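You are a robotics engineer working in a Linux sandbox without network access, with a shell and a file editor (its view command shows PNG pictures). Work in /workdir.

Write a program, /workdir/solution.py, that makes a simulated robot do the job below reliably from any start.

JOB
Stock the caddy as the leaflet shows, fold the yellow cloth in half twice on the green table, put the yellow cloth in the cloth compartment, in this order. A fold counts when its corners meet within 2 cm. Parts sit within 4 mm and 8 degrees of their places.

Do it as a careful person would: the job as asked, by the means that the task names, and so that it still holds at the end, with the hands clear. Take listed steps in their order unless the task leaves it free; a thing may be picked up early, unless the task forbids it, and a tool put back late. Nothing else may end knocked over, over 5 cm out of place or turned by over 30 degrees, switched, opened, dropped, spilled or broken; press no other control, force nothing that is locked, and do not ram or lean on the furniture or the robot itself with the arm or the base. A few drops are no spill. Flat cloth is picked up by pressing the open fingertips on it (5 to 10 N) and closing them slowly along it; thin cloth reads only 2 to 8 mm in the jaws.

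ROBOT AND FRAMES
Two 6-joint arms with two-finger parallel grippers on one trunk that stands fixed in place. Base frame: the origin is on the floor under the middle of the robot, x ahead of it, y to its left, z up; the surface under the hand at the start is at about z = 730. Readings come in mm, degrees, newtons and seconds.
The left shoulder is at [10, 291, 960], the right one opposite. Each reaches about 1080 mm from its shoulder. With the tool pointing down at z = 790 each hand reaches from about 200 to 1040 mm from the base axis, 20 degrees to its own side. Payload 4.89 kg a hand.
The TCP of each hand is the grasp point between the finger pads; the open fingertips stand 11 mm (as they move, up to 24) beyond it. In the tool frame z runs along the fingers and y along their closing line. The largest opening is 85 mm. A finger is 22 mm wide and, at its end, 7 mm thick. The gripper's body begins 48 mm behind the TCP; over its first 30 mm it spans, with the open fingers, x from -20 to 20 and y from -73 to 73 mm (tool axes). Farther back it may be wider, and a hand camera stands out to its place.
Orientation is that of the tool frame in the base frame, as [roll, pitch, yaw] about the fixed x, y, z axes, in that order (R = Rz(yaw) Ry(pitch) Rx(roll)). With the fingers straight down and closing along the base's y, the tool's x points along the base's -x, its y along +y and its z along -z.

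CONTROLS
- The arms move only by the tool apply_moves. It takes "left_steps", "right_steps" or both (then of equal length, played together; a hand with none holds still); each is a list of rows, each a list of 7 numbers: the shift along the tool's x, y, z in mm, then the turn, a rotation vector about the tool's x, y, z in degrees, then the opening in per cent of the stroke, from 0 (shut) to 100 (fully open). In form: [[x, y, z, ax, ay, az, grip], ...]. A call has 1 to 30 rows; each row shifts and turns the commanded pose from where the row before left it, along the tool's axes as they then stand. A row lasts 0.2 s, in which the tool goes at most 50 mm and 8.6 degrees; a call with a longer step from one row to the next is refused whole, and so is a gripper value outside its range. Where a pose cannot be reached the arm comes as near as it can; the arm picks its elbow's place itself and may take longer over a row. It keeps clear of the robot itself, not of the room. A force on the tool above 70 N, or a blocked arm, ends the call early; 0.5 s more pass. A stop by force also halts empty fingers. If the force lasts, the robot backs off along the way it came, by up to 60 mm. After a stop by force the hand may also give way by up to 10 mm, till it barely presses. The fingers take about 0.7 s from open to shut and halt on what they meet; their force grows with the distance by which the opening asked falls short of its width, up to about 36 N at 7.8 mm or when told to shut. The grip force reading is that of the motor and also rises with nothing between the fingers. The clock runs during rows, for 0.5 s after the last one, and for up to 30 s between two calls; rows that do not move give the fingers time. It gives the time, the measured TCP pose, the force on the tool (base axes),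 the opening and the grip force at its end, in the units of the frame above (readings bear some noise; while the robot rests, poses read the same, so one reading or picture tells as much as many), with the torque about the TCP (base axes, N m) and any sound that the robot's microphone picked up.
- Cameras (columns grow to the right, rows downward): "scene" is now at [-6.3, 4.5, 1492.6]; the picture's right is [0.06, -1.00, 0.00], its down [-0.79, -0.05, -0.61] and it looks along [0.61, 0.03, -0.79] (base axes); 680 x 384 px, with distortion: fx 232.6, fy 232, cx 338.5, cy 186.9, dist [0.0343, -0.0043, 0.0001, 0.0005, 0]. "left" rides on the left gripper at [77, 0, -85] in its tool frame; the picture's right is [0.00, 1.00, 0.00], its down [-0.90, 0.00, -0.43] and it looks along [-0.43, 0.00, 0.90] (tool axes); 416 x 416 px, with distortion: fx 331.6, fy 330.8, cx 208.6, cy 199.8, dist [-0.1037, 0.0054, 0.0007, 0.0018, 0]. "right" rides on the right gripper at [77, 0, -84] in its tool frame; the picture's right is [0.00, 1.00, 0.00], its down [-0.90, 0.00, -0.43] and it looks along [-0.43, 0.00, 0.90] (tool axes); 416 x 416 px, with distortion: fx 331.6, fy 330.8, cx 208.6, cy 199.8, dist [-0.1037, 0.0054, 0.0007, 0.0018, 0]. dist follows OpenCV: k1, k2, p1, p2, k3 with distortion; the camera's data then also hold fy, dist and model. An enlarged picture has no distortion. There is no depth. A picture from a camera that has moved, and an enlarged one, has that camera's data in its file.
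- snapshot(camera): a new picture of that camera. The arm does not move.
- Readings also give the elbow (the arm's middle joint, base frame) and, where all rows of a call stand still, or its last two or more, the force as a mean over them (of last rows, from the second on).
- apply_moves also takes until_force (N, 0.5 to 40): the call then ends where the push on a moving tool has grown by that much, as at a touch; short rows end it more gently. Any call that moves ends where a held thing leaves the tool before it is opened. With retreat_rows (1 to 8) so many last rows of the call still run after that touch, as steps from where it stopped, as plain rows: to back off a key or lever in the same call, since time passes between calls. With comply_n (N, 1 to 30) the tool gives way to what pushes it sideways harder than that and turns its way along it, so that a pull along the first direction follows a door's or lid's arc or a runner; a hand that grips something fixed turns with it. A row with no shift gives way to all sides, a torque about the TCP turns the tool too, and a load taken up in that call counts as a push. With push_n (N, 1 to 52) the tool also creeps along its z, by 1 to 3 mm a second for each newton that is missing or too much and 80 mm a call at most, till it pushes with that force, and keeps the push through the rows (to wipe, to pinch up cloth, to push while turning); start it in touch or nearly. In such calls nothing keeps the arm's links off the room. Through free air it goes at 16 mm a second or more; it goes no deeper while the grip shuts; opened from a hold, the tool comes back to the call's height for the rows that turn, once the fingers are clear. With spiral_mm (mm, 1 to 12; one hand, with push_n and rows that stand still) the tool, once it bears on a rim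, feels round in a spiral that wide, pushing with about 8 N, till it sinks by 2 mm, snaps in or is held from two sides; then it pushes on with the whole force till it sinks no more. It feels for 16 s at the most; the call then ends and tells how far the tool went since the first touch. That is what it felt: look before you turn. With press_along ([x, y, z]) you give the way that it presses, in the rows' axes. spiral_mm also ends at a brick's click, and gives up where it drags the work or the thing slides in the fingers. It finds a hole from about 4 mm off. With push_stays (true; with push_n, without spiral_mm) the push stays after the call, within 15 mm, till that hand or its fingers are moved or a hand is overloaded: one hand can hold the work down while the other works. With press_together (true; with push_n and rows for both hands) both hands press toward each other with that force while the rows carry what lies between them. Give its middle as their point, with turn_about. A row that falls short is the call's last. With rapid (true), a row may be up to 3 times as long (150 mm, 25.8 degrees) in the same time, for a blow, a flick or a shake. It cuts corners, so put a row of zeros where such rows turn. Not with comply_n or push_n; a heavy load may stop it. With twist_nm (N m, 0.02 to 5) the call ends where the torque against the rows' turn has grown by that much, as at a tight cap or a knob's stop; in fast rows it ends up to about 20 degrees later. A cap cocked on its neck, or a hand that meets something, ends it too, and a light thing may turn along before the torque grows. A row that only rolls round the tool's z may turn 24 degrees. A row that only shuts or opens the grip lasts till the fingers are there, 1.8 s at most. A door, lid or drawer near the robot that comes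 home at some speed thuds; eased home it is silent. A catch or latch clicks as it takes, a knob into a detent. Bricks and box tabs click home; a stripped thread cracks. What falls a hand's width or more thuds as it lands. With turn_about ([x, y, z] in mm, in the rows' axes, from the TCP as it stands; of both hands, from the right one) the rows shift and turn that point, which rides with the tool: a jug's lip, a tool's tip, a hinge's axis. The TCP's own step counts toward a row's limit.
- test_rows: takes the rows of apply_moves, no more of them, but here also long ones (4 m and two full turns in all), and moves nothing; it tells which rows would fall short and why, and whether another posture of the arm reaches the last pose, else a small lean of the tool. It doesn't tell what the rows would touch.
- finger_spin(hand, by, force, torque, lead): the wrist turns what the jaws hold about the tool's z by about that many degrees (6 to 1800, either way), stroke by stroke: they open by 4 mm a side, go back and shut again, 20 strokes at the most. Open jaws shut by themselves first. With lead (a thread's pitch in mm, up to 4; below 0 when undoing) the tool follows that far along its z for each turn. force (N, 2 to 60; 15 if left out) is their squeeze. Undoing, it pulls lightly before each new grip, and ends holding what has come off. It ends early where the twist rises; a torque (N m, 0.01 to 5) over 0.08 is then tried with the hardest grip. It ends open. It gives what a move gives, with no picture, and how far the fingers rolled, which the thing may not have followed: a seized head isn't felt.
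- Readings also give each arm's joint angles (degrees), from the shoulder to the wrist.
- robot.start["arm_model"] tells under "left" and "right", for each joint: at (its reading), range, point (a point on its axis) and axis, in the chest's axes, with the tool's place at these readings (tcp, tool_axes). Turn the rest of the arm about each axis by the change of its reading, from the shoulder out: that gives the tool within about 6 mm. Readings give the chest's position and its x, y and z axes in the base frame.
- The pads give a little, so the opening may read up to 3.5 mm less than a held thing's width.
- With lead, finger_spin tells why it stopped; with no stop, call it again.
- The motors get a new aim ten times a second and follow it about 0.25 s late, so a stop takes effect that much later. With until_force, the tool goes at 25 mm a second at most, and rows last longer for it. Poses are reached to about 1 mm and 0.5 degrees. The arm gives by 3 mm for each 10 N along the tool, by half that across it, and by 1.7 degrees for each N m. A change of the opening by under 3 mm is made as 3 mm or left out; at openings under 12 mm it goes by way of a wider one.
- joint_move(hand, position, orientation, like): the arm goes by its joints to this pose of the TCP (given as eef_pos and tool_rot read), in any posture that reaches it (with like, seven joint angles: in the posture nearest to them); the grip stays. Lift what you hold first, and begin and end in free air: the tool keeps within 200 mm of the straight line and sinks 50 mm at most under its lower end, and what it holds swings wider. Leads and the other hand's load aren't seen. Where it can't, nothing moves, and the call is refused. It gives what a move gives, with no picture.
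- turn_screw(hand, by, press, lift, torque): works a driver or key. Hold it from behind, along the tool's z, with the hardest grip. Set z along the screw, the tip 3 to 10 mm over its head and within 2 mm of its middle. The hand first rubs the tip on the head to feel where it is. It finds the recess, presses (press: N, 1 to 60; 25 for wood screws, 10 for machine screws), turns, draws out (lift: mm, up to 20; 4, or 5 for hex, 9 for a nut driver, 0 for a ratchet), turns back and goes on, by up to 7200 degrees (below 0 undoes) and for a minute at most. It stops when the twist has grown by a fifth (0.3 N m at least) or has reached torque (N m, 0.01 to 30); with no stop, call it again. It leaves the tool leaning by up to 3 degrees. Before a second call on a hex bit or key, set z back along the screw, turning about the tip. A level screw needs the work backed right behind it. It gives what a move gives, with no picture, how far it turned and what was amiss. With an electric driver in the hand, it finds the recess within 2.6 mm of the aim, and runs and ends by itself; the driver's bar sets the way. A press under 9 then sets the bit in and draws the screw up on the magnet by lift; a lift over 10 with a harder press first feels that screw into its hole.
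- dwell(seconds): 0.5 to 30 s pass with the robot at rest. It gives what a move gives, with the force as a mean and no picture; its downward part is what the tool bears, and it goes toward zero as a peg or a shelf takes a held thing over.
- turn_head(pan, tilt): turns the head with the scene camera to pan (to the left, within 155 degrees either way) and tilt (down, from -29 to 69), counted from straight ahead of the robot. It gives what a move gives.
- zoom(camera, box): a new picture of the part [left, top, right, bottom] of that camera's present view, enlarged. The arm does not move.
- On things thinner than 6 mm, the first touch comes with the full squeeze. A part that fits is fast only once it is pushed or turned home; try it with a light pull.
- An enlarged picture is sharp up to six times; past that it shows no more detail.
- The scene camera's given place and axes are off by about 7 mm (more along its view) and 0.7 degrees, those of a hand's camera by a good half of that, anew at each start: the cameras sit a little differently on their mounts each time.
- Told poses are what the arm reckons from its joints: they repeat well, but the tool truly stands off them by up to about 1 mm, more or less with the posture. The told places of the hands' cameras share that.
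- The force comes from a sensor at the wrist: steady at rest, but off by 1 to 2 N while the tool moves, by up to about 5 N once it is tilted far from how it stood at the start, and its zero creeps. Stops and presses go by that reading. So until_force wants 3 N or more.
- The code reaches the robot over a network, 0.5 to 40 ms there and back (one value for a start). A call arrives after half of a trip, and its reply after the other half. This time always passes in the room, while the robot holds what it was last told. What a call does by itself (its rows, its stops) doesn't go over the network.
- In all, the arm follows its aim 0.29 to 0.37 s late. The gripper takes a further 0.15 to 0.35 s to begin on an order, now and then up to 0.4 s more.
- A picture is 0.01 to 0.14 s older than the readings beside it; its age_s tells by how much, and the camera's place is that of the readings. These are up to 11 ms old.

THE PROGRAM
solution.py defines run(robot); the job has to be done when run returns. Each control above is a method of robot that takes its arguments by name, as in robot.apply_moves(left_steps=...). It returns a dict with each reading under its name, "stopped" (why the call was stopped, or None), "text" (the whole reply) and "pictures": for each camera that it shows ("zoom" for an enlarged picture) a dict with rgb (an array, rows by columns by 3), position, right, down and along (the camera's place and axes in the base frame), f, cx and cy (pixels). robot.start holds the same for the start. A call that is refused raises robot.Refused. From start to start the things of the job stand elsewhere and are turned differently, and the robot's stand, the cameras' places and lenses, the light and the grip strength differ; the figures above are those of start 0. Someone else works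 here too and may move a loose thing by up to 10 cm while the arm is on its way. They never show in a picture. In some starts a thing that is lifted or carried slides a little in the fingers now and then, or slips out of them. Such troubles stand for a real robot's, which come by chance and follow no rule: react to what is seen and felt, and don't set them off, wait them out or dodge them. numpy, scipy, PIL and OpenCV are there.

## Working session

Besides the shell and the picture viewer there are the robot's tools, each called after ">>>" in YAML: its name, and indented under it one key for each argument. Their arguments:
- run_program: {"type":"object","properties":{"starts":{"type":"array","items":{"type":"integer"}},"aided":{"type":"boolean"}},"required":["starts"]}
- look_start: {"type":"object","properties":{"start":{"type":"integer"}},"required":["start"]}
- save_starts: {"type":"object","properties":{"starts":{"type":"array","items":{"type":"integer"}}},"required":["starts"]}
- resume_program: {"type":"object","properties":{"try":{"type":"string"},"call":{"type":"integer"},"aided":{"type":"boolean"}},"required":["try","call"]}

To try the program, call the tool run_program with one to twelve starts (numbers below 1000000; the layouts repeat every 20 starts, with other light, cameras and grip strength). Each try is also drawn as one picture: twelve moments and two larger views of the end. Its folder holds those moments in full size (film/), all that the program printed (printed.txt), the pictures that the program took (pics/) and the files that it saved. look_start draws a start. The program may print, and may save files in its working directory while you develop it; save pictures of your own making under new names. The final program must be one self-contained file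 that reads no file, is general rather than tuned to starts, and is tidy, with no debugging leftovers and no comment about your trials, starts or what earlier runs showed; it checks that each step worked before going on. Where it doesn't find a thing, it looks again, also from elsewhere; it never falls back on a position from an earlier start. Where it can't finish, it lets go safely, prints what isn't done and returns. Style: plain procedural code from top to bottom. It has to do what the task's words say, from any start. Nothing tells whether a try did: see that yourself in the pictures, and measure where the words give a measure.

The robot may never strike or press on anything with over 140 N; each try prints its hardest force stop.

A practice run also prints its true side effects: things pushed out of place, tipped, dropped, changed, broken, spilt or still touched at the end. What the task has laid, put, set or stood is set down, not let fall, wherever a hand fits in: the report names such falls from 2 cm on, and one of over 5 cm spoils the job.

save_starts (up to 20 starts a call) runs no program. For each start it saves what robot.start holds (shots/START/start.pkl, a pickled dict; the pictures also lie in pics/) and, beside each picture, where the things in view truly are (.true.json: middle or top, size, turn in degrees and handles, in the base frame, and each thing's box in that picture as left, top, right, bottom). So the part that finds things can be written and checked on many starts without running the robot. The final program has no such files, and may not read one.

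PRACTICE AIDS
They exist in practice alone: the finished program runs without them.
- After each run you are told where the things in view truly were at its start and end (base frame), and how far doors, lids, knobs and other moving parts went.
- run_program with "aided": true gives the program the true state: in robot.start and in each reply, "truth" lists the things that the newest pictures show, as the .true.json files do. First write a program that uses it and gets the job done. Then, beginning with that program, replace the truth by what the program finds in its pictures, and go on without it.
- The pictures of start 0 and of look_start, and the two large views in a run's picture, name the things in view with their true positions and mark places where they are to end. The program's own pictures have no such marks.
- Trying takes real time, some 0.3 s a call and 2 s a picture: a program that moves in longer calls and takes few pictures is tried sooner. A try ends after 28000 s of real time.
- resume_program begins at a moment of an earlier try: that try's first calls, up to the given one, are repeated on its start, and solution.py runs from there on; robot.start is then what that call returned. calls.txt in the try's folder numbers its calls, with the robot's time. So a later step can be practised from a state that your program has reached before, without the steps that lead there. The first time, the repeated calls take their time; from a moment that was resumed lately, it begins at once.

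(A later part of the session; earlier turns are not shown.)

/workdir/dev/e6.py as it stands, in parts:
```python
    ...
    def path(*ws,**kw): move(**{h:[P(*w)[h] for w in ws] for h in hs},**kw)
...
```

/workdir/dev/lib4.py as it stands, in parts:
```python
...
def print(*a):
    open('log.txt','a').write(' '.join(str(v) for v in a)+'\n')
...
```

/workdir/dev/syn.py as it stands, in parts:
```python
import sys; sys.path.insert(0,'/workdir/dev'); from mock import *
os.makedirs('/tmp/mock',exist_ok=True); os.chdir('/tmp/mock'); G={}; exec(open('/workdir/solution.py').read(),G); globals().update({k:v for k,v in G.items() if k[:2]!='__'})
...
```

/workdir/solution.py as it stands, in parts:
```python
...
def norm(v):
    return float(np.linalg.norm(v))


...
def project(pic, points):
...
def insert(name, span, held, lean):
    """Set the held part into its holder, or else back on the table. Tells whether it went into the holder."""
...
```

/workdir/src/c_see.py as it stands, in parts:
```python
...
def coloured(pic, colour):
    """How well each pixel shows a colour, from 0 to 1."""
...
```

>>> run_program:
  starts: [200,201,202,203,204,205,206,207,208,209,210,211]
  aided: false

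```text
start 200: the program ran to its end; ended at 1478 s after 621 calls; force stops 0; side effects: none; picture: runs/076_start200/film.png
truly, at the start (base frame, mm): contact spray can middle [747.0, -401.0, 778.0], turned 171.0 degrees; screen cleaner middle [442.0, -277.0, 775.0], turned 162.0 degrees; dusting brush middle [653.0, -380.0, 768.0], turned -91.0 degrees; solder dispenser middle [745.0, -260.0, 761.0], turned 87.0 degrees; heat paste middle [655.0, -486.0, 749.0], turned -60.0 degrees; orange tape roll middle [615.0, -293.0, 739.0], turned 176.0 degrees; fuse pack middle [599.0, -402.0, 745.0], turned 14.0 degrees; yellow cloth middle [707.0, 153.0, 746.0], its own corners [[601.0, 190.0, 735.0], [647.0, 145.0, 733.0], [738.0, 56.0, 731.0], [735.0, 212.0, 755.0]], 32% lying open; green table top [748.0, 28.0, 730.0], turned -90.0 degrees; cloth compartment top [669.0, -140.0, 736.0], turned -90.0 degrees; grey caddy middle [603.0, -140.0, 744.0], turned -90.0 degrees; folded blue t-shirt middle [638.0, -752.0, 759.0], turned -89.0 degrees
truly, at the end (base frame, mm): contact spray can middle [550.0, -79.0, 784.0], turned 172.0 degrees; screen cleaner middle [549.0, -141.0, 781.0], turned 166.0 degrees; dusting brush middle [549.0, -200.0, 774.0], turned -91.0 degrees; solder dispenser middle [502.0, -211.0, 767.0], turned 79.0 degrees; heat paste middle [472.0, -186.0, 755.0], turned -59.0 degrees; orange tape roll middle [486.0, -85.0, 745.0], turned 175.0 degrees; fuse pack middle [487.0, -143.0, 751.0], turned 90.0 degrees; yellow cloth middle [676.0, -139.0, 740.0], its own corners [[737.0, -71.0, 741.0], [733.0, -74.0, 741.0], [740.0, -77.0, 742.0], [742.0, -77.0, 744.0]], 25% lying open; green table top [748.0, 28.0, 730.0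], turned -90.0 degrees; cloth compartment top [669.0, -140.0, 736.0], turned -90.0 degrees; red drive module middle [458.0, 670.0, 741.0], turned -90.0 degrees; green drive module middle [503.0, 670.0, 741.0], turned -90.0 degrees; blue drive module middle [548.0, 670.0, 741.0], turned -90.0 degrees; folded blue t-shirt middle [638.0, -752.0, 759.0], turned -89.0 degrees; folded blue t-shirt middle [634.0, -762.0, 739.0], turned -91.0 degrees; neck board middle [493.0, 760.0, 742.0], turned -110.0 degrees
Done: the caddy is stocked, and the yellow cloth lies folded twice in its compartment.

start 201: the program ran to its end; ended at 538 s after 263 calls; force stops 0; side effects: none; picture: runs/076_start201/film.png
truly, at the start (base frame, mm): contact spray can middle [537.0, -349.0, 778.0], turned 21.0 degrees; screen cleaner middle [703.0, -366.0, 775.0], turned -22.0 degrees; dusting brush middle [649.0, -239.0, 768.0], turned 165.0 degrees; solder dispenser middle [774.0, -432.0, 761.0], turned 26.0 degrees; heat paste middle [706.0, -239.0, 749.0], turned 78.0 degrees; orange tape roll middle [632.0, -403.0, 739.0], turned -75.0 degrees; fuse pack middle [786.0, -234.0, 745.0], turned -59.0 degrees; yellow cloth middle [697.0, 168.0, 752.0], its own corners [[603.0, 175.0, 740.0], [665.0, 158.0, 730.0], [784.0, 118.0, 731.0], [667.0, 207.0, 732.0]], 20% lying open; green table top [798.0, 77.0, 730.0], turned -90.0 degrees; cloth compartment top [719.0, -90.0, 736.0], turned -90.0 degrees; grey caddy middle [653.0, -90.0, 744.0], turned -90.0 degrees
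truly, at the end (base frame, mm): contact spray can middle [597.0, -30.0, 784.0], turned 21.0 degrees; screen cleaner middle [598.0, -91.0, 781.0], turned -21.0 degrees; dusting brush middle [598.0, -150.0, 774.0], turned 165.0 degrees; solder dispenser middle [552.0, -161.0, 767.0], turned 37.0 degrees; heat paste middle [521.0, -137.0, 755.0], turned 78.0 degrees; orange tape roll middle [535.0, -36.0, 745.0], turned -74.0 degrees; fuse pack middle [534.0, -94.0, 751.0], turned -90.0 degrees; yellow cloth middle [726.0, -86.0, 740.0], its own corners [[792.0, -24.0, 745.0], [791.0, -18.0, 747.0], [792.0, -23.0, 739.0], [790.0, -34.0, 739.0]], 25% lying open; green table top [798.0, 77.0, 730.0], turned -90.0 degrees; cloth compartment top [718.0, -90.0, 736.0], turned -90.0 degrees; red drive module middle [508.0, 720.0, 741.0], turned -90.0 degrees; folded blue t-shirt middle [688.0, -702.0, 759.0], turned -89.0 degrees; green drive module middle [553.0, 720.0, 741.0], turned -90.0 degrees; folded blue t-shirt middle [684.0, -712.0, 739.0], turned -91.0 degrees; blue drive module middle [598.0, 720.0, 741.0], turned -90.0 degrees
Done: the caddy is stocked, and the yellow cloth lies folded twice in its compartment.

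start 202: the program ran to its end; ended at 490 s after 246 calls; force stops 0; side effects: none; picture: runs/076_start202/film.png
truly, at the start (base frame, mm): contact spray can middle [638.0, -415.0, 778.0], turned 61.0 degrees; screen cleaner middle [759.0, -301.0, 775.0], turned -152.0 degrees; dusting brush middle [483.0, -220.0, 768.0], turned 94.0 degrees; solder dispenser middle [503.0, -321.0, 761.0], turned 51.0 degrees; heat paste middle [651.0, -254.0, 749.0], turned -109.0 degrees; orange tape roll middle [572.0, -276.0, 739.0], turned -106.0 degrees; fuse pack middle [518.0, -370.0, 745.0], turned 99.0 degrees; yellow cloth middle [614.0, 165.0, 753.0], its own corners [[528.0, 190.0, 737.0], [576.0, 127.0, 731.0], [685.0, 92.0, 731.0], [590.0, 226.0, 731.0]], 20% lying open; green table top [748.0, 77.0, 730.0], turned -90.0 degrees; cloth compartment top [669.0, -90.0, 736.0], turned -90.0 degrees; grey caddy middle [603.0, -90.0, 744.0], turned -90.0 degrees; leaflet middle [940.0, -4.0, 863.0], turned -83.0 degrees
truly, at the end (base frame, mm): contact spray can middle [549.0, -30.0, 784.0], turned 60.0 degrees; screen cleaner middle [549.0, -90.0, 781.0], turned -152.0 degrees; dusting brush middle [549.0, -150.0, 774.0], turned 95.0 degrees; solder dispenser middle [502.0, -161.0, 767.0], turned 52.0 degrees; heat paste middle [472.0, -135.0, 755.0], turned -109.0 degrees; orange tape roll middle [486.0, -35.0, 745.0], turned -105.0 degrees; fuse pack middle [485.0, -93.0, 751.0], turned 90.0 degrees; yellow cloth middle [671.0, -90.0, 740.0], its own corners [[737.0, -33.0, 737.0], [738.0, -34.0, 738.0], [731.0, -16.0, 743.0], [743.0, -30.0, 748.0]], 25% lying open; green table top [748.0, 77.0, 730.0], turned -90.0 degrees;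 cloth compartment top [669.0, -90.0, 736.0], turned -90.0 degrees; folded blue t-shirt middle [638.0, -702.0, 759.0], turned -89.0 degrees; red drive module middle [458.0, 720.0, 741.0], turned -90.0 degrees; folded blue t-shirt middle [634.0, -712.0, 739.0], turned -91.0 degrees; green drive module middle [503.0, 720.0, 741.0], turned -90.0 degrees; blue drive module middle [548.0, 720.0, 741.0], turned -90.0 degrees
Done: the caddy is stocked, and the yellow cloth lies folded twice in its compartment.

start 203: the program ran to its end; ended at 511 s after 246 calls; force stops 0; side effects: none; picture: runs/076_start203/film.png
truly, at the start (base frame, mm): contact spray can middle [926.0, -363.0, 778.0], turned 41.0 degrees; screen cleaner middle [646.0, -278.0, 775.0], turned -167.0 degrees; dusting brush middle [552.0, -340.0, 768.0], turned 93.0 degrees; solder dispenser middle [641.0, -413.0, 761.0], turned 41.0 degrees; heat paste middle [857.0, -160.0, 749.0], turned 9.0 degrees; orange tape roll middle [805.0, -426.0, 739.0], turned 127.0 degrees; fuse pack middle [724.0, -302.0, 745.0], turned -2.0 degrees; yellow cloth middle [696.0, 179.0, 746.0], its own corners [[607.0, 249.0, 735.0], [641.0, 184.0, 731.0], [723.0, 81.0, 731.0], [770.0, 237.0, 736.0]], 29% lying open; green table top [798.0, 77.0, 730.0], turned -90.0 degrees; cloth compartment top [719.0, -90.0, 736.0], turned -90.0 degrees; grey caddy middle [653.0, -90.0, 744.0], turned -90.0 degrees
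truly, at the end (base frame, mm): contact spray can middle [599.0, -29.0, 784.0], turned -4.0 degrees; screen cleaner middle [598.0, -90.0, 781.0], turned -168.0 degrees; dusting brush middle [598.0, -150.0, 774.0], turned 93.0 degrees; solder dispenser middle [552.0, -160.0, 767.0], turned 40.0 degrees; heat paste middle [521.0, -134.0, 755.0], turned 10.0 degrees; orange tape roll middle [536.0, -34.0, 745.0], turned 131.0 degrees; fuse pack middle [536.0, -92.0, 751.0], turned -90.0 degrees; yellow cloth middle [728.0, -86.0, 739.0], its own corners [[791.0, -21.0, 743.0], [784.0, -31.0, 749.0], [788.0, -21.0, 737.0], [786.0, -20.0, 741.0]], 26% lying open; green table top [798.0, 77.0, 730.0], turned -90.0 degrees; cloth compartment top [719.0, -90.0, 736.0], turned -90.0 degrees; red drive module middle [508.0, 720.0, 741.0], turned -90.0 degrees; folded blue t-shirt middle [688.0, -702.0, 759.0], turned -89.0 degrees; green drive module middle [553.0, 720.0, 741.0], turned -90.0 degrees; folded blue t-shirt middle [684.0, -712.0, 739.0], turned -91.0 degrees; blue drive module middle [598.0, 720.0, 741.0], turned -90.0 degrees
Done: the caddy is stocked, and the yellow cloth lies folded twice in its compartment.

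start 204: the program ran to its end; ended at 1157 s after 491 calls; force stops 0; side effects: none; picture: runs/076_start204/film.png
truly, at the start (base frame, mm): contact spray can middle [622.0, -284.0, 778.0], turned 38.0 degrees; screen cleaner middle [518.0, -470.0, 775.0], turned 66.0 degrees; dusting brush middle [764.0, -387.0, 768.0], turned 63.0 degrees; solder dispenser middle [619.0, -478.0, 761.0], turned -106.0 degrees; heat paste middle [634.0, -412.0, 749.0], turned -118.0 degrees; orange tape roll middle [701.0, -469.0, 739.0], turned 102.0 degrees; fuse pack middle [860.0, -151.0, 745.0], turned -73.0 degrees; yellow cloth middle [724.0, 212.0, 750.0], its own corners [[631.0, 226.0, 732.0], [696.0, 205.0, 731.0], [835.0, 177.0, 731.0], [705.0, 236.0, 737.0]], 22% lying open; green table top [798.0, 27.0, 730.0], turned -90.0 degrees; cloth compartment top [719.0, -140.0, 736.0], turned -90.0 degrees; grey caddy middle [653.0, -140.0, 744.0], turned -90.0 degrees
truly, at the end (base frame, mm): contact spray can middle [599.0, -80.0, 784.0], turned 37.0 degrees; screen cleaner middle [599.0, -139.0, 781.0], turned 66.0 degrees; dusting brush middle [599.0, -201.0, 774.0], turned 60.0 degrees; solder dispenser middle [552.0, -211.0, 767.0], turned -106.0 degrees; heat paste middle [522.0, -185.0, 755.0], turned -147.0 degrees; orange tape roll middle [536.0, -85.0, 745.0], turned 103.0 degrees; fuse pack middle [535.0, -143.0, 751.0], turned -90.0 degrees; yellow cloth middle [729.0, -136.0, 740.0], its own corners [[799.0, -69.0, 744.0], [794.0, -82.0, 738.0], [789.0, -81.0, 737.0], [769.0, -91.0, 740.0]], 25% lying open; green table top [798.0, 27.0, 730.0], turned -90.0 degrees; cloth compartment top [719.0, -140.0, 736.0], turned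 -90.0 degrees; red drive module middle [508.0, 670.0, 741.0], turned -90.0 degrees; green drive module middle [553.0, 670.0, 741.0], turned -90.0 degrees; blue drive module middle [598.0, 670.0, 741.0], turned -90.0 degrees; folded blue t-shirt middle [688.0, -752.0, 759.0], turned -89.0 degrees; folded blue t-shirt middle [684.0, -762.0, 739.0], turned -91.0 degrees; neck board middle [543.0, 760.0, 742.0], turned -110.0 degrees
Done: the caddy is stocked, and the yellow cloth lies folded twice in its compartment.

start 205: the program ran to its end; ended at 823 s after 371 calls; force stops 0; side effects: none; picture: runs/076_start205/film.png
truly, at the start (base frame, mm): contact spray can middle [603.0, -238.0, 778.0], turned -55.0 degrees; screen cleaner middle [935.0, -224.0, 775.0], turned 111.0 degrees; dusting brush middle [939.0, -348.0, 768.0], turned -150.0 degrees; solder dispenser middle [886.0, -276.0, 761.0], turned -124.0 degrees; heat paste middle [729.0, -316.0, 749.0], turned -25.0 degrees; orange tape roll middle [640.0, -322.0, 739.0], turned 114.0 degrees; fuse pack middle [712.0, -202.0, 745.0], turned -67.0 degrees; yellow cloth middle [738.0, 242.0, 749.0], its own corners [[654.0, 287.0, 731.0], [688.0, 223.0, 730.0], [808.0, 166.0, 731.0], [713.0, 296.0, 733.0]], 22% lying open; green table top [848.0, 127.0, 730.0], turned -90.0 degrees; cloth compartment top [769.0, -40.0, 736.0], turned -90.0 degrees; grey caddy middle [703.0, -40.0, 744.0], turned -90.0 degrees
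truly, at the end (base frame, mm): contact spray can middle [649.0, 21.0, 784.0], turned -55.0 degrees; screen cleaner middle [649.0, -39.0, 781.0], turned 110.0 degrees; dusting brush middle [648.0, -100.0, 774.0], turned -150.0 degrees; solder dispenser middle [602.0, -111.0, 767.0], turned -125.0 degrees; heat paste middle [572.0, -84.0, 755.0], turned -26.0 degrees; orange tape roll middle [586.0, 16.0, 745.0], turned 113.0 degrees; fuse pack middle [586.0, -43.0, 751.0], turned -90.0 degrees; yellow cloth middle [774.0, -35.0, 741.0], its own corners [[834.0, 31.0, 737.0], [835.0, 33.0, 742.0], [839.0, 29.0, 744.0], [841.0, 22.0, 749.0]], 25% lying open; green table top [848.0, 127.0, 730.0], turned -90.0 degrees; cloth compartment top [769.0, -40.0, 736.0], turned -90.0 degrees; folded blue t-shirt middle [738.0, -652.0, 759.0], turned -89.0 degrees; red drive module middle [558.0, 770.0, 741.0], turned -90.0 degrees; folded blue t-shirt middle [734.0, -662.0, 739.0], turned -91.0 degrees
Done: the caddy is stocked, and the yellow cloth lies folded twice in its compartment.

start 206: the program ran to its end; ended at 723 s after 330 calls; force stops 0; side effects: none; picture: runs/076_start206/film.png
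truly, at the start (base frame, mm): contact spray can middle [602.0, -442.0, 778.0], turned -20.0 degrees; screen cleaner middle [524.0, -222.0, 775.0], turned -118.0 degrees; dusting brush middle [591.0, -220.0, 768.0], turned -63.0 degrees; solder dispenser middle [532.0, -313.0, 761.0], turned -17.0 degrees; heat paste middle [618.0, -330.0, 749.0], turned -134.0 degrees; orange tape roll middle [777.0, -283.0, 739.0], turned 138.0 degrees; fuse pack middle [461.0, -322.0, 745.0], turned -6.0 degrees; yellow cloth middle [654.0, 283.0, 749.0], its own corners [[555.0, 275.0, 735.0], [609.0, 260.0, 731.0], [727.0, 216.0, 731.0], [654.0, 322.0, 750.0]], 27% lying open; green table top [748.0, 77.0, 730.0], turned -90.0 degrees; cloth compartment top [669.0, -90.0, 736.0], turned -90.0 degrees; grey caddy middle [603.0, -90.0, 744.0], turned -90.0 degrees; folded blue t-shirt middle [638.0, -702.0, 759.0], turned -89.0 degrees; folded blue t-shirt middle [634.0, -712.0, 739.0], turned -91.0 degrees; leaflet middle [956.0, -208.0, 863.0], turned -82.0 degrees
truly, at the end (base frame, mm): contact spray can middle [549.0, -30.0, 784.0], turned -20.0 degrees; screen cleaner middle [548.0, -91.0, 781.0], turned -118.0 degrees; dusting brush middle [550.0, -150.0, 774.0], turned -63.0 degrees; solder dispenser middle [502.0, -161.0, 767.0], turned -16.0 degrees; heat paste middle [471.0, -135.0, 755.0], turned -134.0 degrees; orange tape roll middle [485.0, -35.0, 745.0], turned 136.0 degrees; fuse pack middle [486.0, -93.0, 751.0], turned -90.0 degrees; yellow cloth middle [676.0, -87.0, 740.0], its own corners [[735.0, -21.0, 737.0], [741.0, -30.0, 753.0], [740.0, -21.0, 746.0], [736.0, -20.0, 738.0]], 26% lying open; green table top [748.0, 77.0, 730.0], turned -90.0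 degrees; cloth compartment top [669.0, -90.0, 736.0], turned -90.0 degrees; folded blue t-shirt middle [638.0, -702.0, 759.0], turned -89.0 degrees; folded blue t-shirt middle [634.0, -712.0, 739.0], turned -91.0 degrees; red drive module middle [458.0, 720.0, 741.0], turned -90.0 degrees; green drive module middle [503.0, 720.0, 741.0], turned -90.0 degrees; blue drive module middle [548.0, 720.0, 741.0], turned -90.0 degrees
Done: the caddy is stocked, and the yellow cloth lies folded twice in its compartment.

start 207: the program ran to its end; ended at 2613 s after 1055 calls; force stops 0; side effects: none; picture: runs/076_start207/film.png
truly, at the start (base frame, mm): contact spray can middle [568.0, -401.0, 778.0], turned -62.0 degrees; screen cleaner middle [529.0, -324.0, 775.0], turned 109.0 degrees; dusting brush middle [681.0, -279.0, 768.0], turned 154.0 degrees; solder dispenser middle [510.0, -444.0, 761.0], turned 134.0 degrees; heat paste middle [743.0, -306.0, 749.0], turned 160.0 degrees; orange tape roll middle [793.0, -434.0, 739.0], turned -178.0 degrees; fuse pack middle [461.0, -281.0, 745.0], turned -52.0 degrees; yellow cloth middle [634.0, 149.0, 748.0], its own corners [[541.0, 184.0, 736.0], [581.0, 135.0, 731.0], [693.0, 65.0, 731.0], [655.0, 209.0, 741.0]], 24% lying open; green table top [748.0, 28.0, 730.0], turned -90.0 degrees; cloth compartment top [669.0, -140.0, 736.0], turned -90.0 degrees; grey caddy middle [603.0, -140.0, 744.0], turned -90.0 degrees
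truly, at the end (base frame, mm): contact spray can middle [548.0, -81.0, 784.0], turned -62.0 degrees; screen cleaner middle [549.0, -140.0, 781.0], turned 109.0 degrees; dusting brush middle [549.0, -200.0, 774.0], turned 154.0 degrees; solder dispenser middle [502.0, -211.0, 767.0], turned 134.0 degrees; heat paste middle [471.0, -184.0, 755.0], turned 168.0 degrees; orange tape roll middle [485.0, -85.0, 745.0], turned -178.0 degrees; fuse pack middle [486.0, -143.0, 751.0], turned -90.0 degrees; yellow cloth middle [602.0, 161.0, 732.0], its own corners [[723.0, 283.0, 754.0], [738.0, 34.0, 744.0], [469.0, 25.0, 735.0], [470.0, 293.0, 745.0]], 97% lying open; green table top [748.0, 28.0, 730.0], turned -90.0 degrees; cloth compartment top [669.0, -140.0, 736.0], turned -90.0 degrees; red drive module middle [458.0, 670.0, 741.0], turned -90.0 degrees; green drive module middle [503.0, 670.0, 741.0], turned -90.0 degrees; blue drive module middle [548.0, 670.0, 741.0], turned -90.0 degrees; folded blue t-shirt middle [638.0, -752.0, 759.0], turned -89.0 degrees; folded blue t-shirt middle [634.0, -762.0, 739.0], turned -91.0 degrees; neck board middle [493.0, 760.0, 742.0], turned -110.0 degrees
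Stopped, because the yellow cloth didn't come to lie flat. Not done: the yellow cloth folded and into its compartment.

start 208: the program ran to its end; ended at 734 s after 341 calls; force stops 0; side effects: none; picture: runs/076_start208/film.png
truly, at the start (base frame, mm): contact spray can middle [561.0, -504.0, 778.0], turned 82.0 degrees; screen cleaner middle [396.0, -411.0, 775.0], turned 97.0 degrees; dusting brush middle [550.0, -325.0, 768.0], turned -125.0 degrees; solder dispenser middle [424.0, -336.0, 761.0], turned 63.0 degrees; heat paste middle [495.0, -490.0, 749.0], turned -35.0 degrees; orange tape roll middle [657.0, -502.0, 739.0], turned -35.0 degrees; fuse pack middle [560.0, -431.0, 745.0], turned 2.0 degrees; yellow cloth middle [640.0, 64.0, 748.0], its own corners [[557.0, 124.0, 743.0], [580.0, 51.0, 730.0], [679.0, -16.0, 731.0], [782.0, 79.0, 731.0]], 31% lying open; green table top [698.0, -22.0, 730.0], turned -90.0 degrees; cloth compartment top [619.0, -190.0, 736.0], turned -90.0 degrees; grey caddy middle [553.0, -190.0, 744.0], turned -90.0 degrees; folded blue t-shirt middle [588.0, -802.0, 759.0], turned -89.0 degrees; folded blue t-shirt middle [584.0, -812.0, 739.0], turned -91.0 degrees
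truly, at the end (base frame, mm): contact spray can middle [499.0, -130.0, 784.0], turned 82.0 degrees; screen cleaner middle [499.0, -190.0, 781.0], turned 97.0 degrees; dusting brush middle [498.0, -250.0, 774.0], turned -125.0 degrees; solder dispenser middle [452.0, -260.0, 767.0], turned 63.0 degrees; heat paste middle [422.0, -235.0, 755.0], turned -35.0 degrees; orange tape roll middle [436.0, -135.0, 745.0], turned -29.0 degrees; fuse pack middle [435.0, -193.0, 751.0], turned 91.0 degrees; yellow cloth middle [625.0, -187.0, 739.0], its own corners [[687.0, -123.0, 737.0], [686.0, -120.0, 737.0], [690.0, -124.0, 746.0], [692.0, -126.0, 745.0]], 27% lying open; green table top [698.0, -22.0, 730.0], turned -90.0 degrees; cloth compartment top [619.0, -190.0, 736.0], turned -90.0 degrees; red drive module middle [408.0, 620.0, 741.0], turned -90.0 degrees; green drive module middle [453.0, 620.0, 741.0], turned -90.0 degrees; blue drive module middle [498.0, 620.0, 741.0], turned -90.0 degrees; folded blue t-shirt middle [588.0, -802.0, 759.0], turned -89.0 degrees; neck board middle [443.0, 710.0, 742.0], turned -110.0 degrees; folded blue t-shirt middle [584.0, -812.0, 739.0], turned -91.0 degrees
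Done: the caddy is stocked, and the yellow cloth lies folded twice in its compartment.

start 209: the program ran to its end; ended at 2118 s after 881 calls; force stops 0; side effects: none; picture: runs/076_start209/film.png
truly, at the start (base frame, mm): contact spray can middle [797.0, -333.0, 778.0], turned -121.0 degrees; screen cleaner middle [781.0, -270.0, 775.0], turned -118.0 degrees; dusting brush middle [602.0, -290.0, 768.0], turned 37.0 degrees; solder dispenser middle [1018.0, -346.0, 761.0], turned 37.0 degrees; heat paste middle [694.0, -457.0, 749.0], turned 79.0 degrees; orange tape roll middle [695.0, -308.0, 739.0], turned -6.0 degrees; fuse pack middle [890.0, -423.0, 745.0], turned -59.0 degrees; yellow cloth middle [863.0, 163.0, 748.0], its own corners [[783.0, 219.0, 731.0], [806.0, 180.0, 731.0], [900.0, 70.0, 731.0], [879.0, 215.0, 740.0]], 25% lying open; green table top [898.0, 27.0, 730.0], turned -90.0 degrees; cloth compartment top [819.0, -140.0, 736.0], turned -90.0 degrees; grey caddy middle [753.0, -140.0, 744.0], turned -90.0 degrees
truly, at the end (base frame, mm): contact spray can middle [698.0, -79.0, 784.0], turned -122.0 degrees; screen cleaner middle [699.0, -140.0, 781.0], turned -88.0 degrees; dusting brush middle [699.0, -199.0, 774.0], turned 37.0 degrees; solder dispenser middle [652.0, -211.0, 767.0], turned 36.0 degrees; heat paste middle [621.0, -185.0, 755.0], turned 79.0 degrees; orange tape roll middle [636.0, -84.0, 745.0], turned -7.0 degrees; fuse pack middle [637.0, -143.0, 751.0], turned -90.0 degrees; yellow cloth middle [824.0, -129.0, 740.0], its own corners [[892.0, -70.0, 751.0], [889.0, -64.0, 740.0], [885.0, -63.0, 743.0], [864.0, -87.0, 736.0]], 26% lying open; green table top [898.0, 27.0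, 730.0], turned -90.0 degrees; cloth compartment top [819.0, -140.0, 736.0], turned -90.0 degrees; red drive module middle [608.0, 670.0, 741.0], turned -90.0 degrees; green drive module middle [653.0, 670.0, 741.0], turned -90.0 degrees
Done: the caddy is stocked, and the yellow cloth lies folded twice in its compartment.

start 210: the program ran to its end; ended at 528 s after 260 calls; force stops 0; side effects: none; picture: runs/076_start210/film.png
truly, at the start (base frame, mm): contact spray can middle [786.0, -472.0, 778.0], turned -60.0 degrees; screen cleaner middle [770.0, -344.0, 775.0], turned 120.0 degrees; dusting brush middle [710.0, -466.0, 768.0], turned 180.0 degrees; solder dispenser middle [518.0, -387.0, 761.0], turned -164.0 degrees; heat paste middle [531.0, -327.0, 749.0], turned -59.0 degrees; orange tape roll middle [857.0, -352.0, 739.0], turned 88.0 degrees; fuse pack middle [607.0, -343.0, 745.0], turned 97.0 degrees; yellow cloth middle [721.0, 160.0, 748.0], its own corners [[626.0, 194.0, 736.0], [677.0, 154.0, 731.0], [779.0, 78.0, 731.0], [730.0, 251.0, 731.0]], 22% lying open; green table top [848.0, -23.0, 730.0], turned -90.0 degrees; cloth compartment top [769.0, -190.0, 736.0], turned -90.0 degrees; grey caddy middle [703.0, -190.0, 744.0], turned -90.0 degrees
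truly, at the end (base frame, mm): contact spray can middle [648.0, -130.0, 784.0], turned -156.0 degrees; screen cleaner middle [650.0, -190.0, 781.0], turned 120.0 degrees; dusting brush middle [649.0, -250.0, 774.0], turned 180.0 degrees; solder dispenser middle [602.0, -261.0, 767.0], turned -164.0 degrees; heat paste middle [572.0, -235.0, 755.0], turned -89.0 degrees; orange tape roll middle [586.0, -134.0, 745.0], turned 87.0 degrees; fuse pack middle [586.0, -193.0, 751.0], turned 90.0 degrees; yellow cloth middle [780.0, -182.0, 739.0], its own corners [[848.0, -125.0, 749.0], [844.0, -120.0, 737.0], [842.0, -114.0, 740.0], [845.0, -121.0, 741.0]], 26% lying open; green table top [848.0, -23.0, 730.0], turned -90.0 degrees; cloth compartment top [769.0, -190.0, 736.0], turned -90.0 degrees; red drive module middle [558.0, 620.0, 741.0], turned -90.0 degrees; green drive module middle [603.0, 620.0, 741.0], turned -90.0 degrees; blue drive module middle [648.0, 620.0, 741.0], turned -90.0 degrees; neck board middle [593.0, 710.0, 742.0], turned -110.0 degrees
Done: the caddy is stocked, and the yellow cloth lies folded twice in its compartment.

start 211: the program ran to its end; ended at 468 s after 234 calls; force stops 0; side effects: none; picture: runs/076_start211/film.png
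truly, at the start (base frame, mm): contact spray can middle [720.0, -187.0, 778.0], turned 178.0 degrees; screen cleaner middle [635.0, -388.0, 775.0], turned -154.0 degrees; dusting brush middle [791.0, -225.0, 768.0], turned 110.0 degrees; solder dispenser middle [547.0, -234.0, 761.0], turned 74.0 degrees; heat paste middle [492.0, -269.0, 749.0], turned -49.0 degrees; orange tape roll middle [490.0, -379.0, 739.0], turned 105.0 degrees; fuse pack middle [658.0, -212.0, 745.0], turned -158.0 degrees; yellow cloth middle [625.0, 322.0, 746.0], its own corners [[528.0, 359.0, 733.0], [579.0, 323.0, 731.0], [692.0, 241.0, 731.0], [642.0, 381.0, 734.0]], 24% lying open; green table top [698.0, 127.0, 730.0], turned -90.0 degrees; cloth compartment top [619.0, -40.0, 736.0], turned -90.0 degrees; leaflet middle [843.0, 78.0, 863.0], turned -91.0 degrees; grey caddy middle [553.0, -40.0, 744.0], turned -90.0 degrees
truly, at the end (base frame, mm): contact spray can middle [499.0, 20.0, 784.0], turned 178.0 degrees; screen cleaner middle [500.0, -40.0, 781.0], turned -154.0 degrees; dusting brush middle [498.0, -100.0, 774.0], turned 110.0 degrees; solder dispenser middle [452.0, -110.0, 767.0], turned 73.0 degrees; heat paste middle [421.0, -85.0, 755.0], turned -49.0 degrees; orange tape roll middle [436.0, 16.0, 745.0], turned 105.0 degrees; fuse pack middle [436.0, -43.0, 751.0], turned -90.0 degrees; yellow cloth middle [619.0, -40.0, 740.0], its own corners [[673.0, 23.0, 737.0], [686.0, 24.0, 746.0], [687.0, 25.0, 741.0], [677.0, 25.0, 740.0]], 25% lying open; green table top [698.0, 127.0, 730.0], turned -90.0 degrees; cloth compartment top [619.0, -40.0, 736.0], turned -90.0 degrees; folded blue t-shirt middle [588.0, -652.0, 759.0], turned -89.0 degrees; folded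 blue t-shirt middle [584.0, -662.0, 739.0], turned -91.0 degrees; green drive module middle [453.0, 770.0, 741.0], turned -90.0 degrees; red drive module middle [408.0, 770.0, 741.0], turned -90.0 degrees; blue drive module middle [498.0, 770.0, 741.0], turned -90.0 degrees
Done: the caddy is stocked, and the yellow cloth lies folded twice in its compartment.
```

```bash
cd /workdir; cp solution.py bak/solution_076.py; cp -r src bak/src_076; python3 - <<'E'
import numpy as np
C={200:[[737,-71,741],[733,-74,741],[740,-77,742],[742,-77,744]],201:[[792,-24,745],[791,-18,747],[792,-23,739],[790,-34,739]],202:[[737,-33,737],[738,-34,738],[731,-16,743],[743,-30,748]],203:[[791,-21,743],[784,-31,749],[788,-21,737],[786,-20,741]],204:[[799,-69,744],[794,-82,738],[789,-81,737],[769,-91,740]],205:[[834,31,737],[835,33,742],[839,29,744],[841,22,749]],206:[[735,-21,737],[741,-30,753],[740,-21,746],[736,-20,738]],208:[[687,-123,737],[686,-120,737],[690,-124,746],[692,-126,745]],209:[[892,-70,751],[889,-64,740],[885,-63,743],[864,-87,736]],210:[[848,-125,749],[844,-120,737],[842,-114,740],[845,-121,741]],211:[[673,23,737],[686,24,746],[687,25,741],[677,25,740]]}
for s,c in C.items():
    c=np.array(c,float); print(s, np.linalg.norm(c[:,None]-c,axis=2).max().round(1))
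E
ls runs/076_start207 runs/076_start207/pics | head -30; ls runs/076_start207/pics | wc -l; tail -3 runs/076_start207/calls.txt
```

```text
200 9.9
201 17.9
202 19.9
203 16.1
204 37.4
205 16.6
206 19.3
208 11.7
209 36.0
210 15.4
211 15.8
runs/076_start207:
calls.txt
film
film.png
pics
printed.txt
solution.py

runs/076_start207/pics:
000_left.json
000_left.png
000_right.json
000_right.png
000_scene.json
000_scene.png
002_scene.json
002_scene.png
003_zoom.json
003_zoom.png
005_left.json
005_left.png
008_left.json
008_left.png
010_left.json
010_left.png
014_right.json
014_right.png
017_right.json
017_right.png
019_right.json
288
1053 2606.4 s snapshot
1054 2609.7 s apply_moves
1055 2613.3 s apply_moves
```

```bash
cd /workdir; cat runs/076_start207/pics/008_left.json | head -c 700; echo; cat > dev/tops.py <<'E'
import sys,json,glob,os,numpy as np,cv2
sys.path.insert(0,'/workdir')
import solution as s
def load(f):
    d=json.load(open(f[:-4]+'.json')); d={k:(np.array(v,float) if isinstance(v,list) else v) for k,v in d.items()}
    d['rgb']=cv2.imread(f)[...,::-1].copy(); return d
def looks(run,t0=0):
    T={int(l.split()[0]):float(l.split()[1]) for l in open(run+'/calls.txt') if l[0].isdigit()}
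    for f in sorted(glob.glob(run+'/pics/*_left.png'),key=lambda f:int(os.path.basename(f).split('_')[0])):
        n=int(os.path.basename(f).split('_')[0])
        if n>30 and T.get(n,0)>t0: yield n,T.get(n),f
def top(p,c,half,px,z=734):
    t=np.linspace(half,-half,px); X,Y=np.meshgrid(t,t,indexing='ij')
    uv=s.project(p,np.stack([X+c[0],Y+c[1],0*X+z],-1)).astype(np.float32)
    return cv2.remap(p['rgb'],uv[...,0],uv[...,1],cv2.INTER_CUBIC)
if __name__=='__main__':
    run,t0,t1,px,cols=sys.argv[1],float(sys.argv[2]),float(sys.argv[3]),int(sys.argv[4]),int(sys.argv[5]); ims=[]
    for n,t,f in looks(run,t0):
        if t>t1: break
        p=load(f); d=p['along']+0*p['down']; a=p['along']-0.16*p['down']; c=p['position']+a*(734-p['position'][2])/a[2]
        im=top(p,c,200,px)[...,::-1].copy(); cv2.putText(im,f'{n} {t:.0f}',(2,12),0,.4,(255,255,255)); ims.append(im)
    while len(ims)%cols: ims.append(ims[0]*0)
    cv2.imwrite('/workdir/pics/m.png',np.vstack([np.hstack(ims[i:i+cols]) for i in range(0,len(ims),cols)]))
E
python3 dev/tops.py runs/076_start207 150 3000 140 13
```

```text
{"position": [426.2, -134.5, 990.6], "right": [0.0146, 0.9999, 0.0025], "down": [0.9035, -0.0143, 0.4284], "along": [0.4284, -0.0039, -0.9037], "f": 331.6, "cx": 208.6, "cy": 199.8, "fy": 330.8, "dist": [-0.1037, 0.0054, 0.0007, 0.0018, 0], "model": "radial", "age_s": 0.036}
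```

View /workdir/pics/m.png

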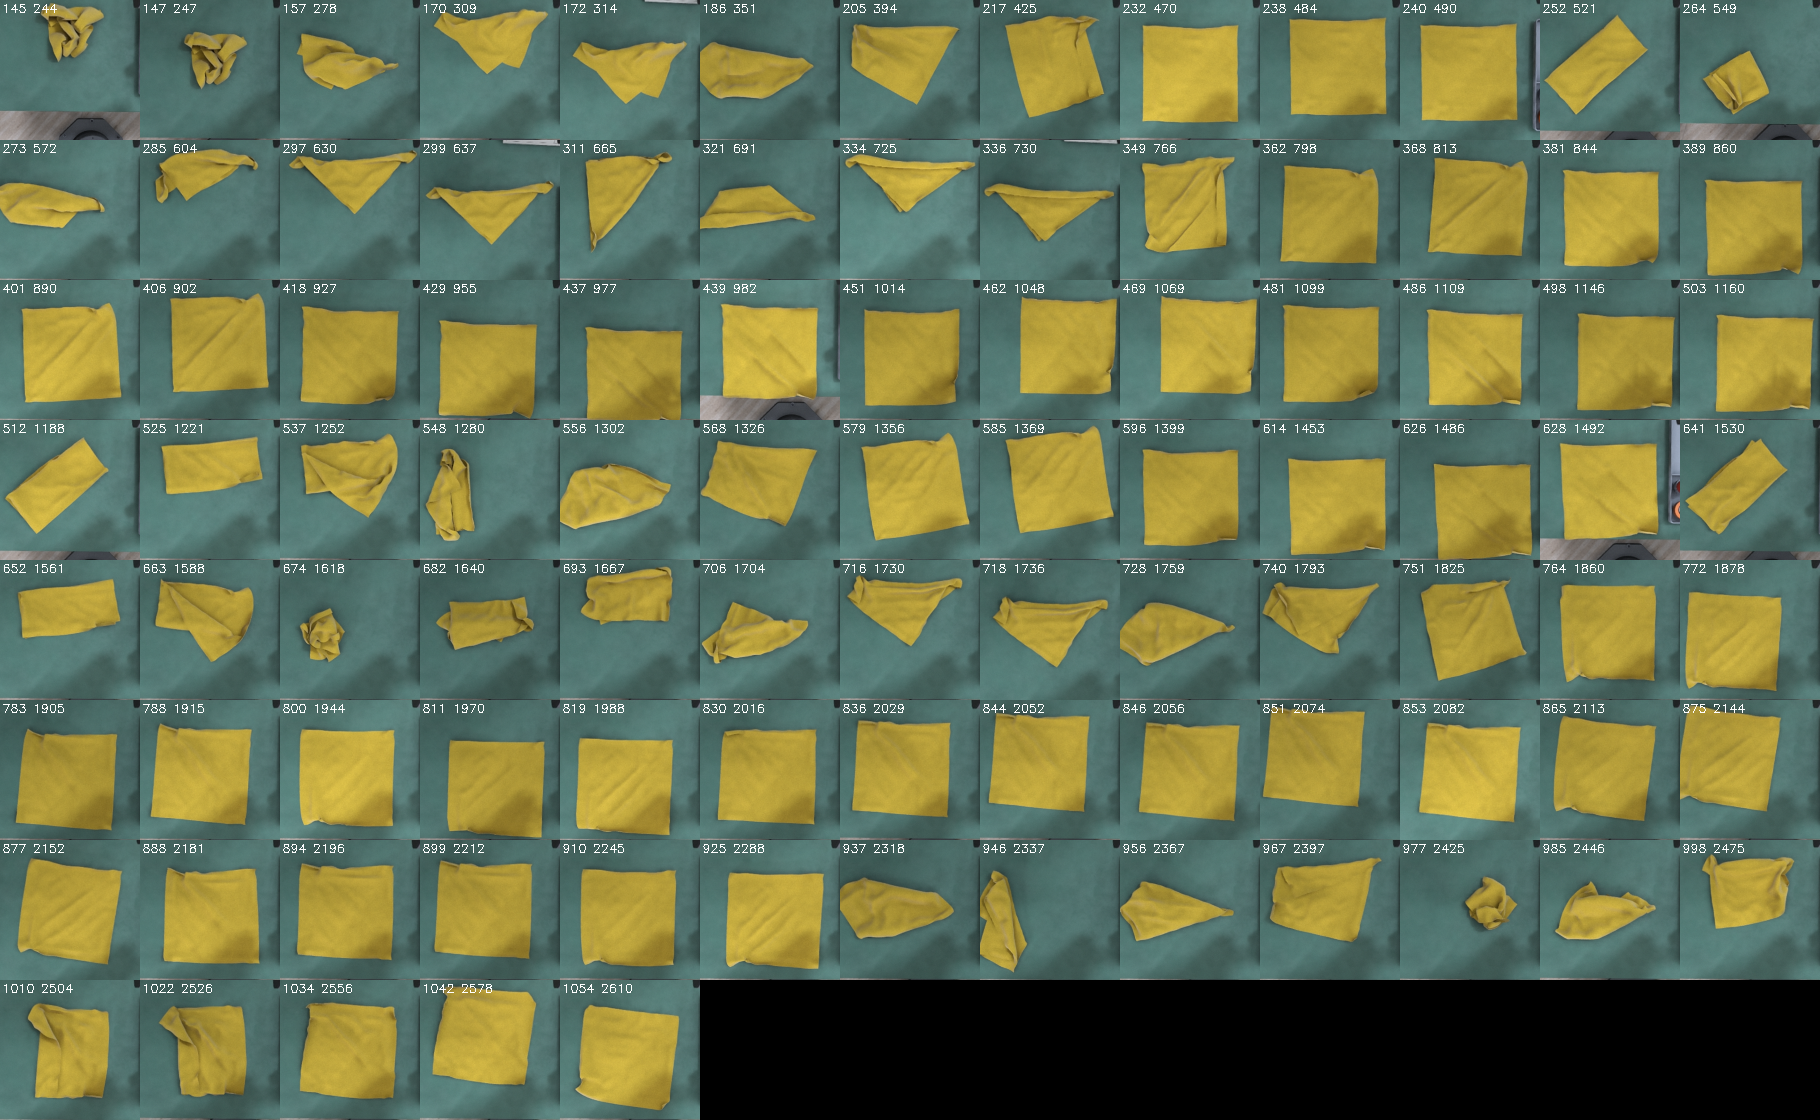

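```bash
cd /workdir; python3 dev/tops.py runs/076_start209 200 3000 140 13; cp pics/m.png pics/m209.png; python3 dev/tops.py runs/076_start204 190 3000 140 13; cp pics/m.png pics/a.png;  python3 dev/tops.py runs/076_start200 190 3000 140 13; python3 -c "
import cv2,numpy as np
cv2.imwrite('pics/m2.png',np.vstack([cv2.imread('pics/a.png'),cv2.imread('pics/m.png')]))"
```

```text
(no output)
```

View /workdir/pics/m209.png

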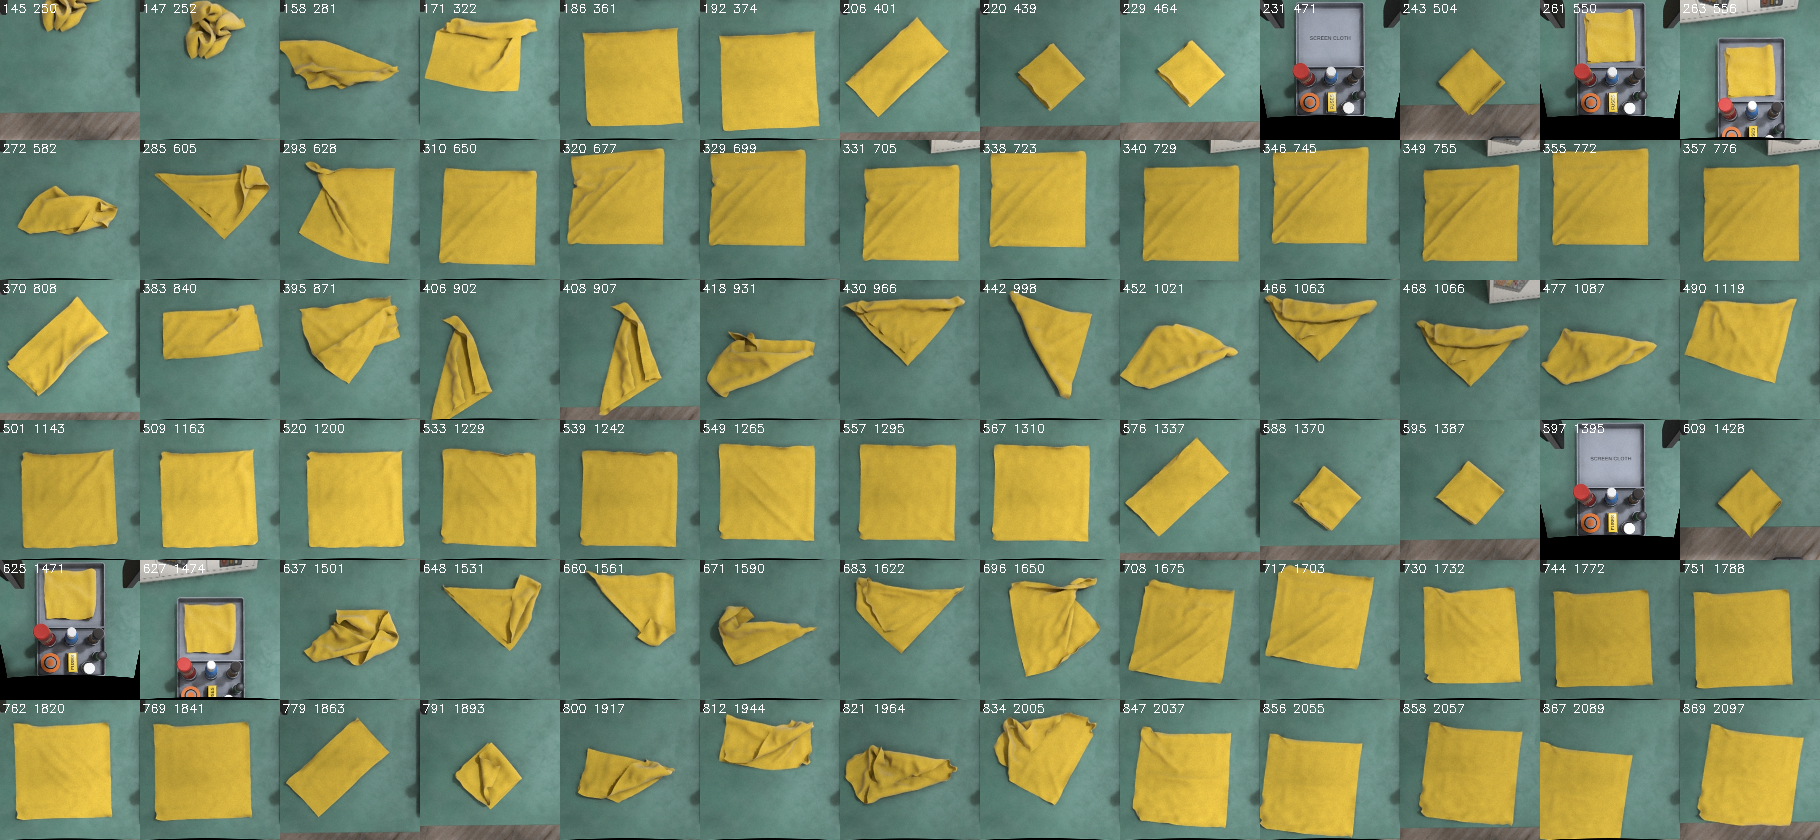

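View /workdir/pics/m2.png

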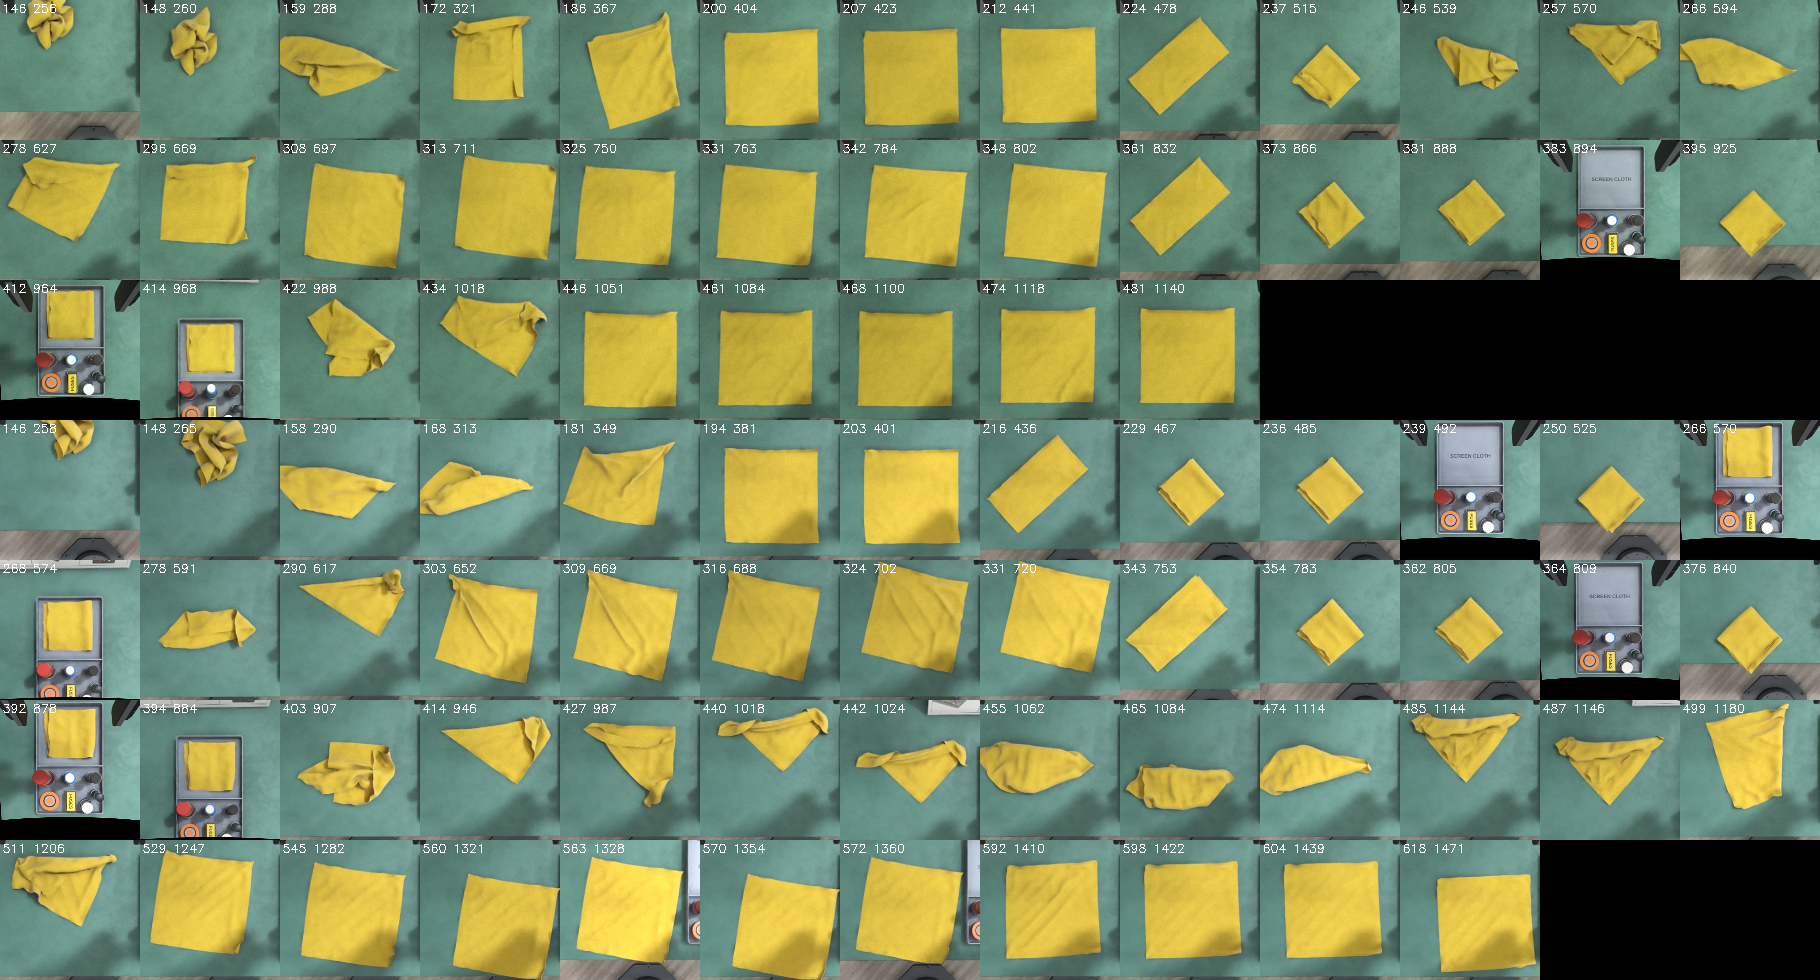

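```bash
cd /workdir; cat > dev/last.py <<'E'
import sys; sys.path.insert(0,'/workdir/dev')
from tops import *
def files(run): return sorted(glob.glob(run+'/pics/*_left.png'),key=lambda f:int(os.path.basename(f).split('_')[0]))
def centre(p):
    m=s.coloured(p,'yellow')>0.5; n,l,st,c=cv2.connectedComponentsWithStats(m.astype(np.uint8))
    if n<2: return None
    k=1+np.argmax(st[1:,4]); u,v=c[k]; a=p['along']+p['right']*(u-p['cx'])/p['f']+p['down']*(v-p['cy'])/p['f']
    return p['position']+a*(736-p['position'][2])/a[2]
if __name__=='__main__':
  rows=[]
  for st in sys.argv[2:]:
    F=files(f'runs/{sys.argv[1]}_start{st}')[-8:]; ims=[]
    for i,f in enumerate(F):
        if i==4: continue
        p=load(f); c=centre(p); im=top(p,c,170 if i<2 else 110,270,738)[...,::-1].copy(); cv2.putText(im,f'{st} {os.path.basename(f)[:-9]}',(2,12),0,.4,(255,255,255)); ims.append(im)
    rows.append(np.hstack(ims))
  cv2.imwrite('pics/m.png',np.vstack(rows))
E
python3 dev/last.py 076 204 209 202 206
```

```text
(no output)
```

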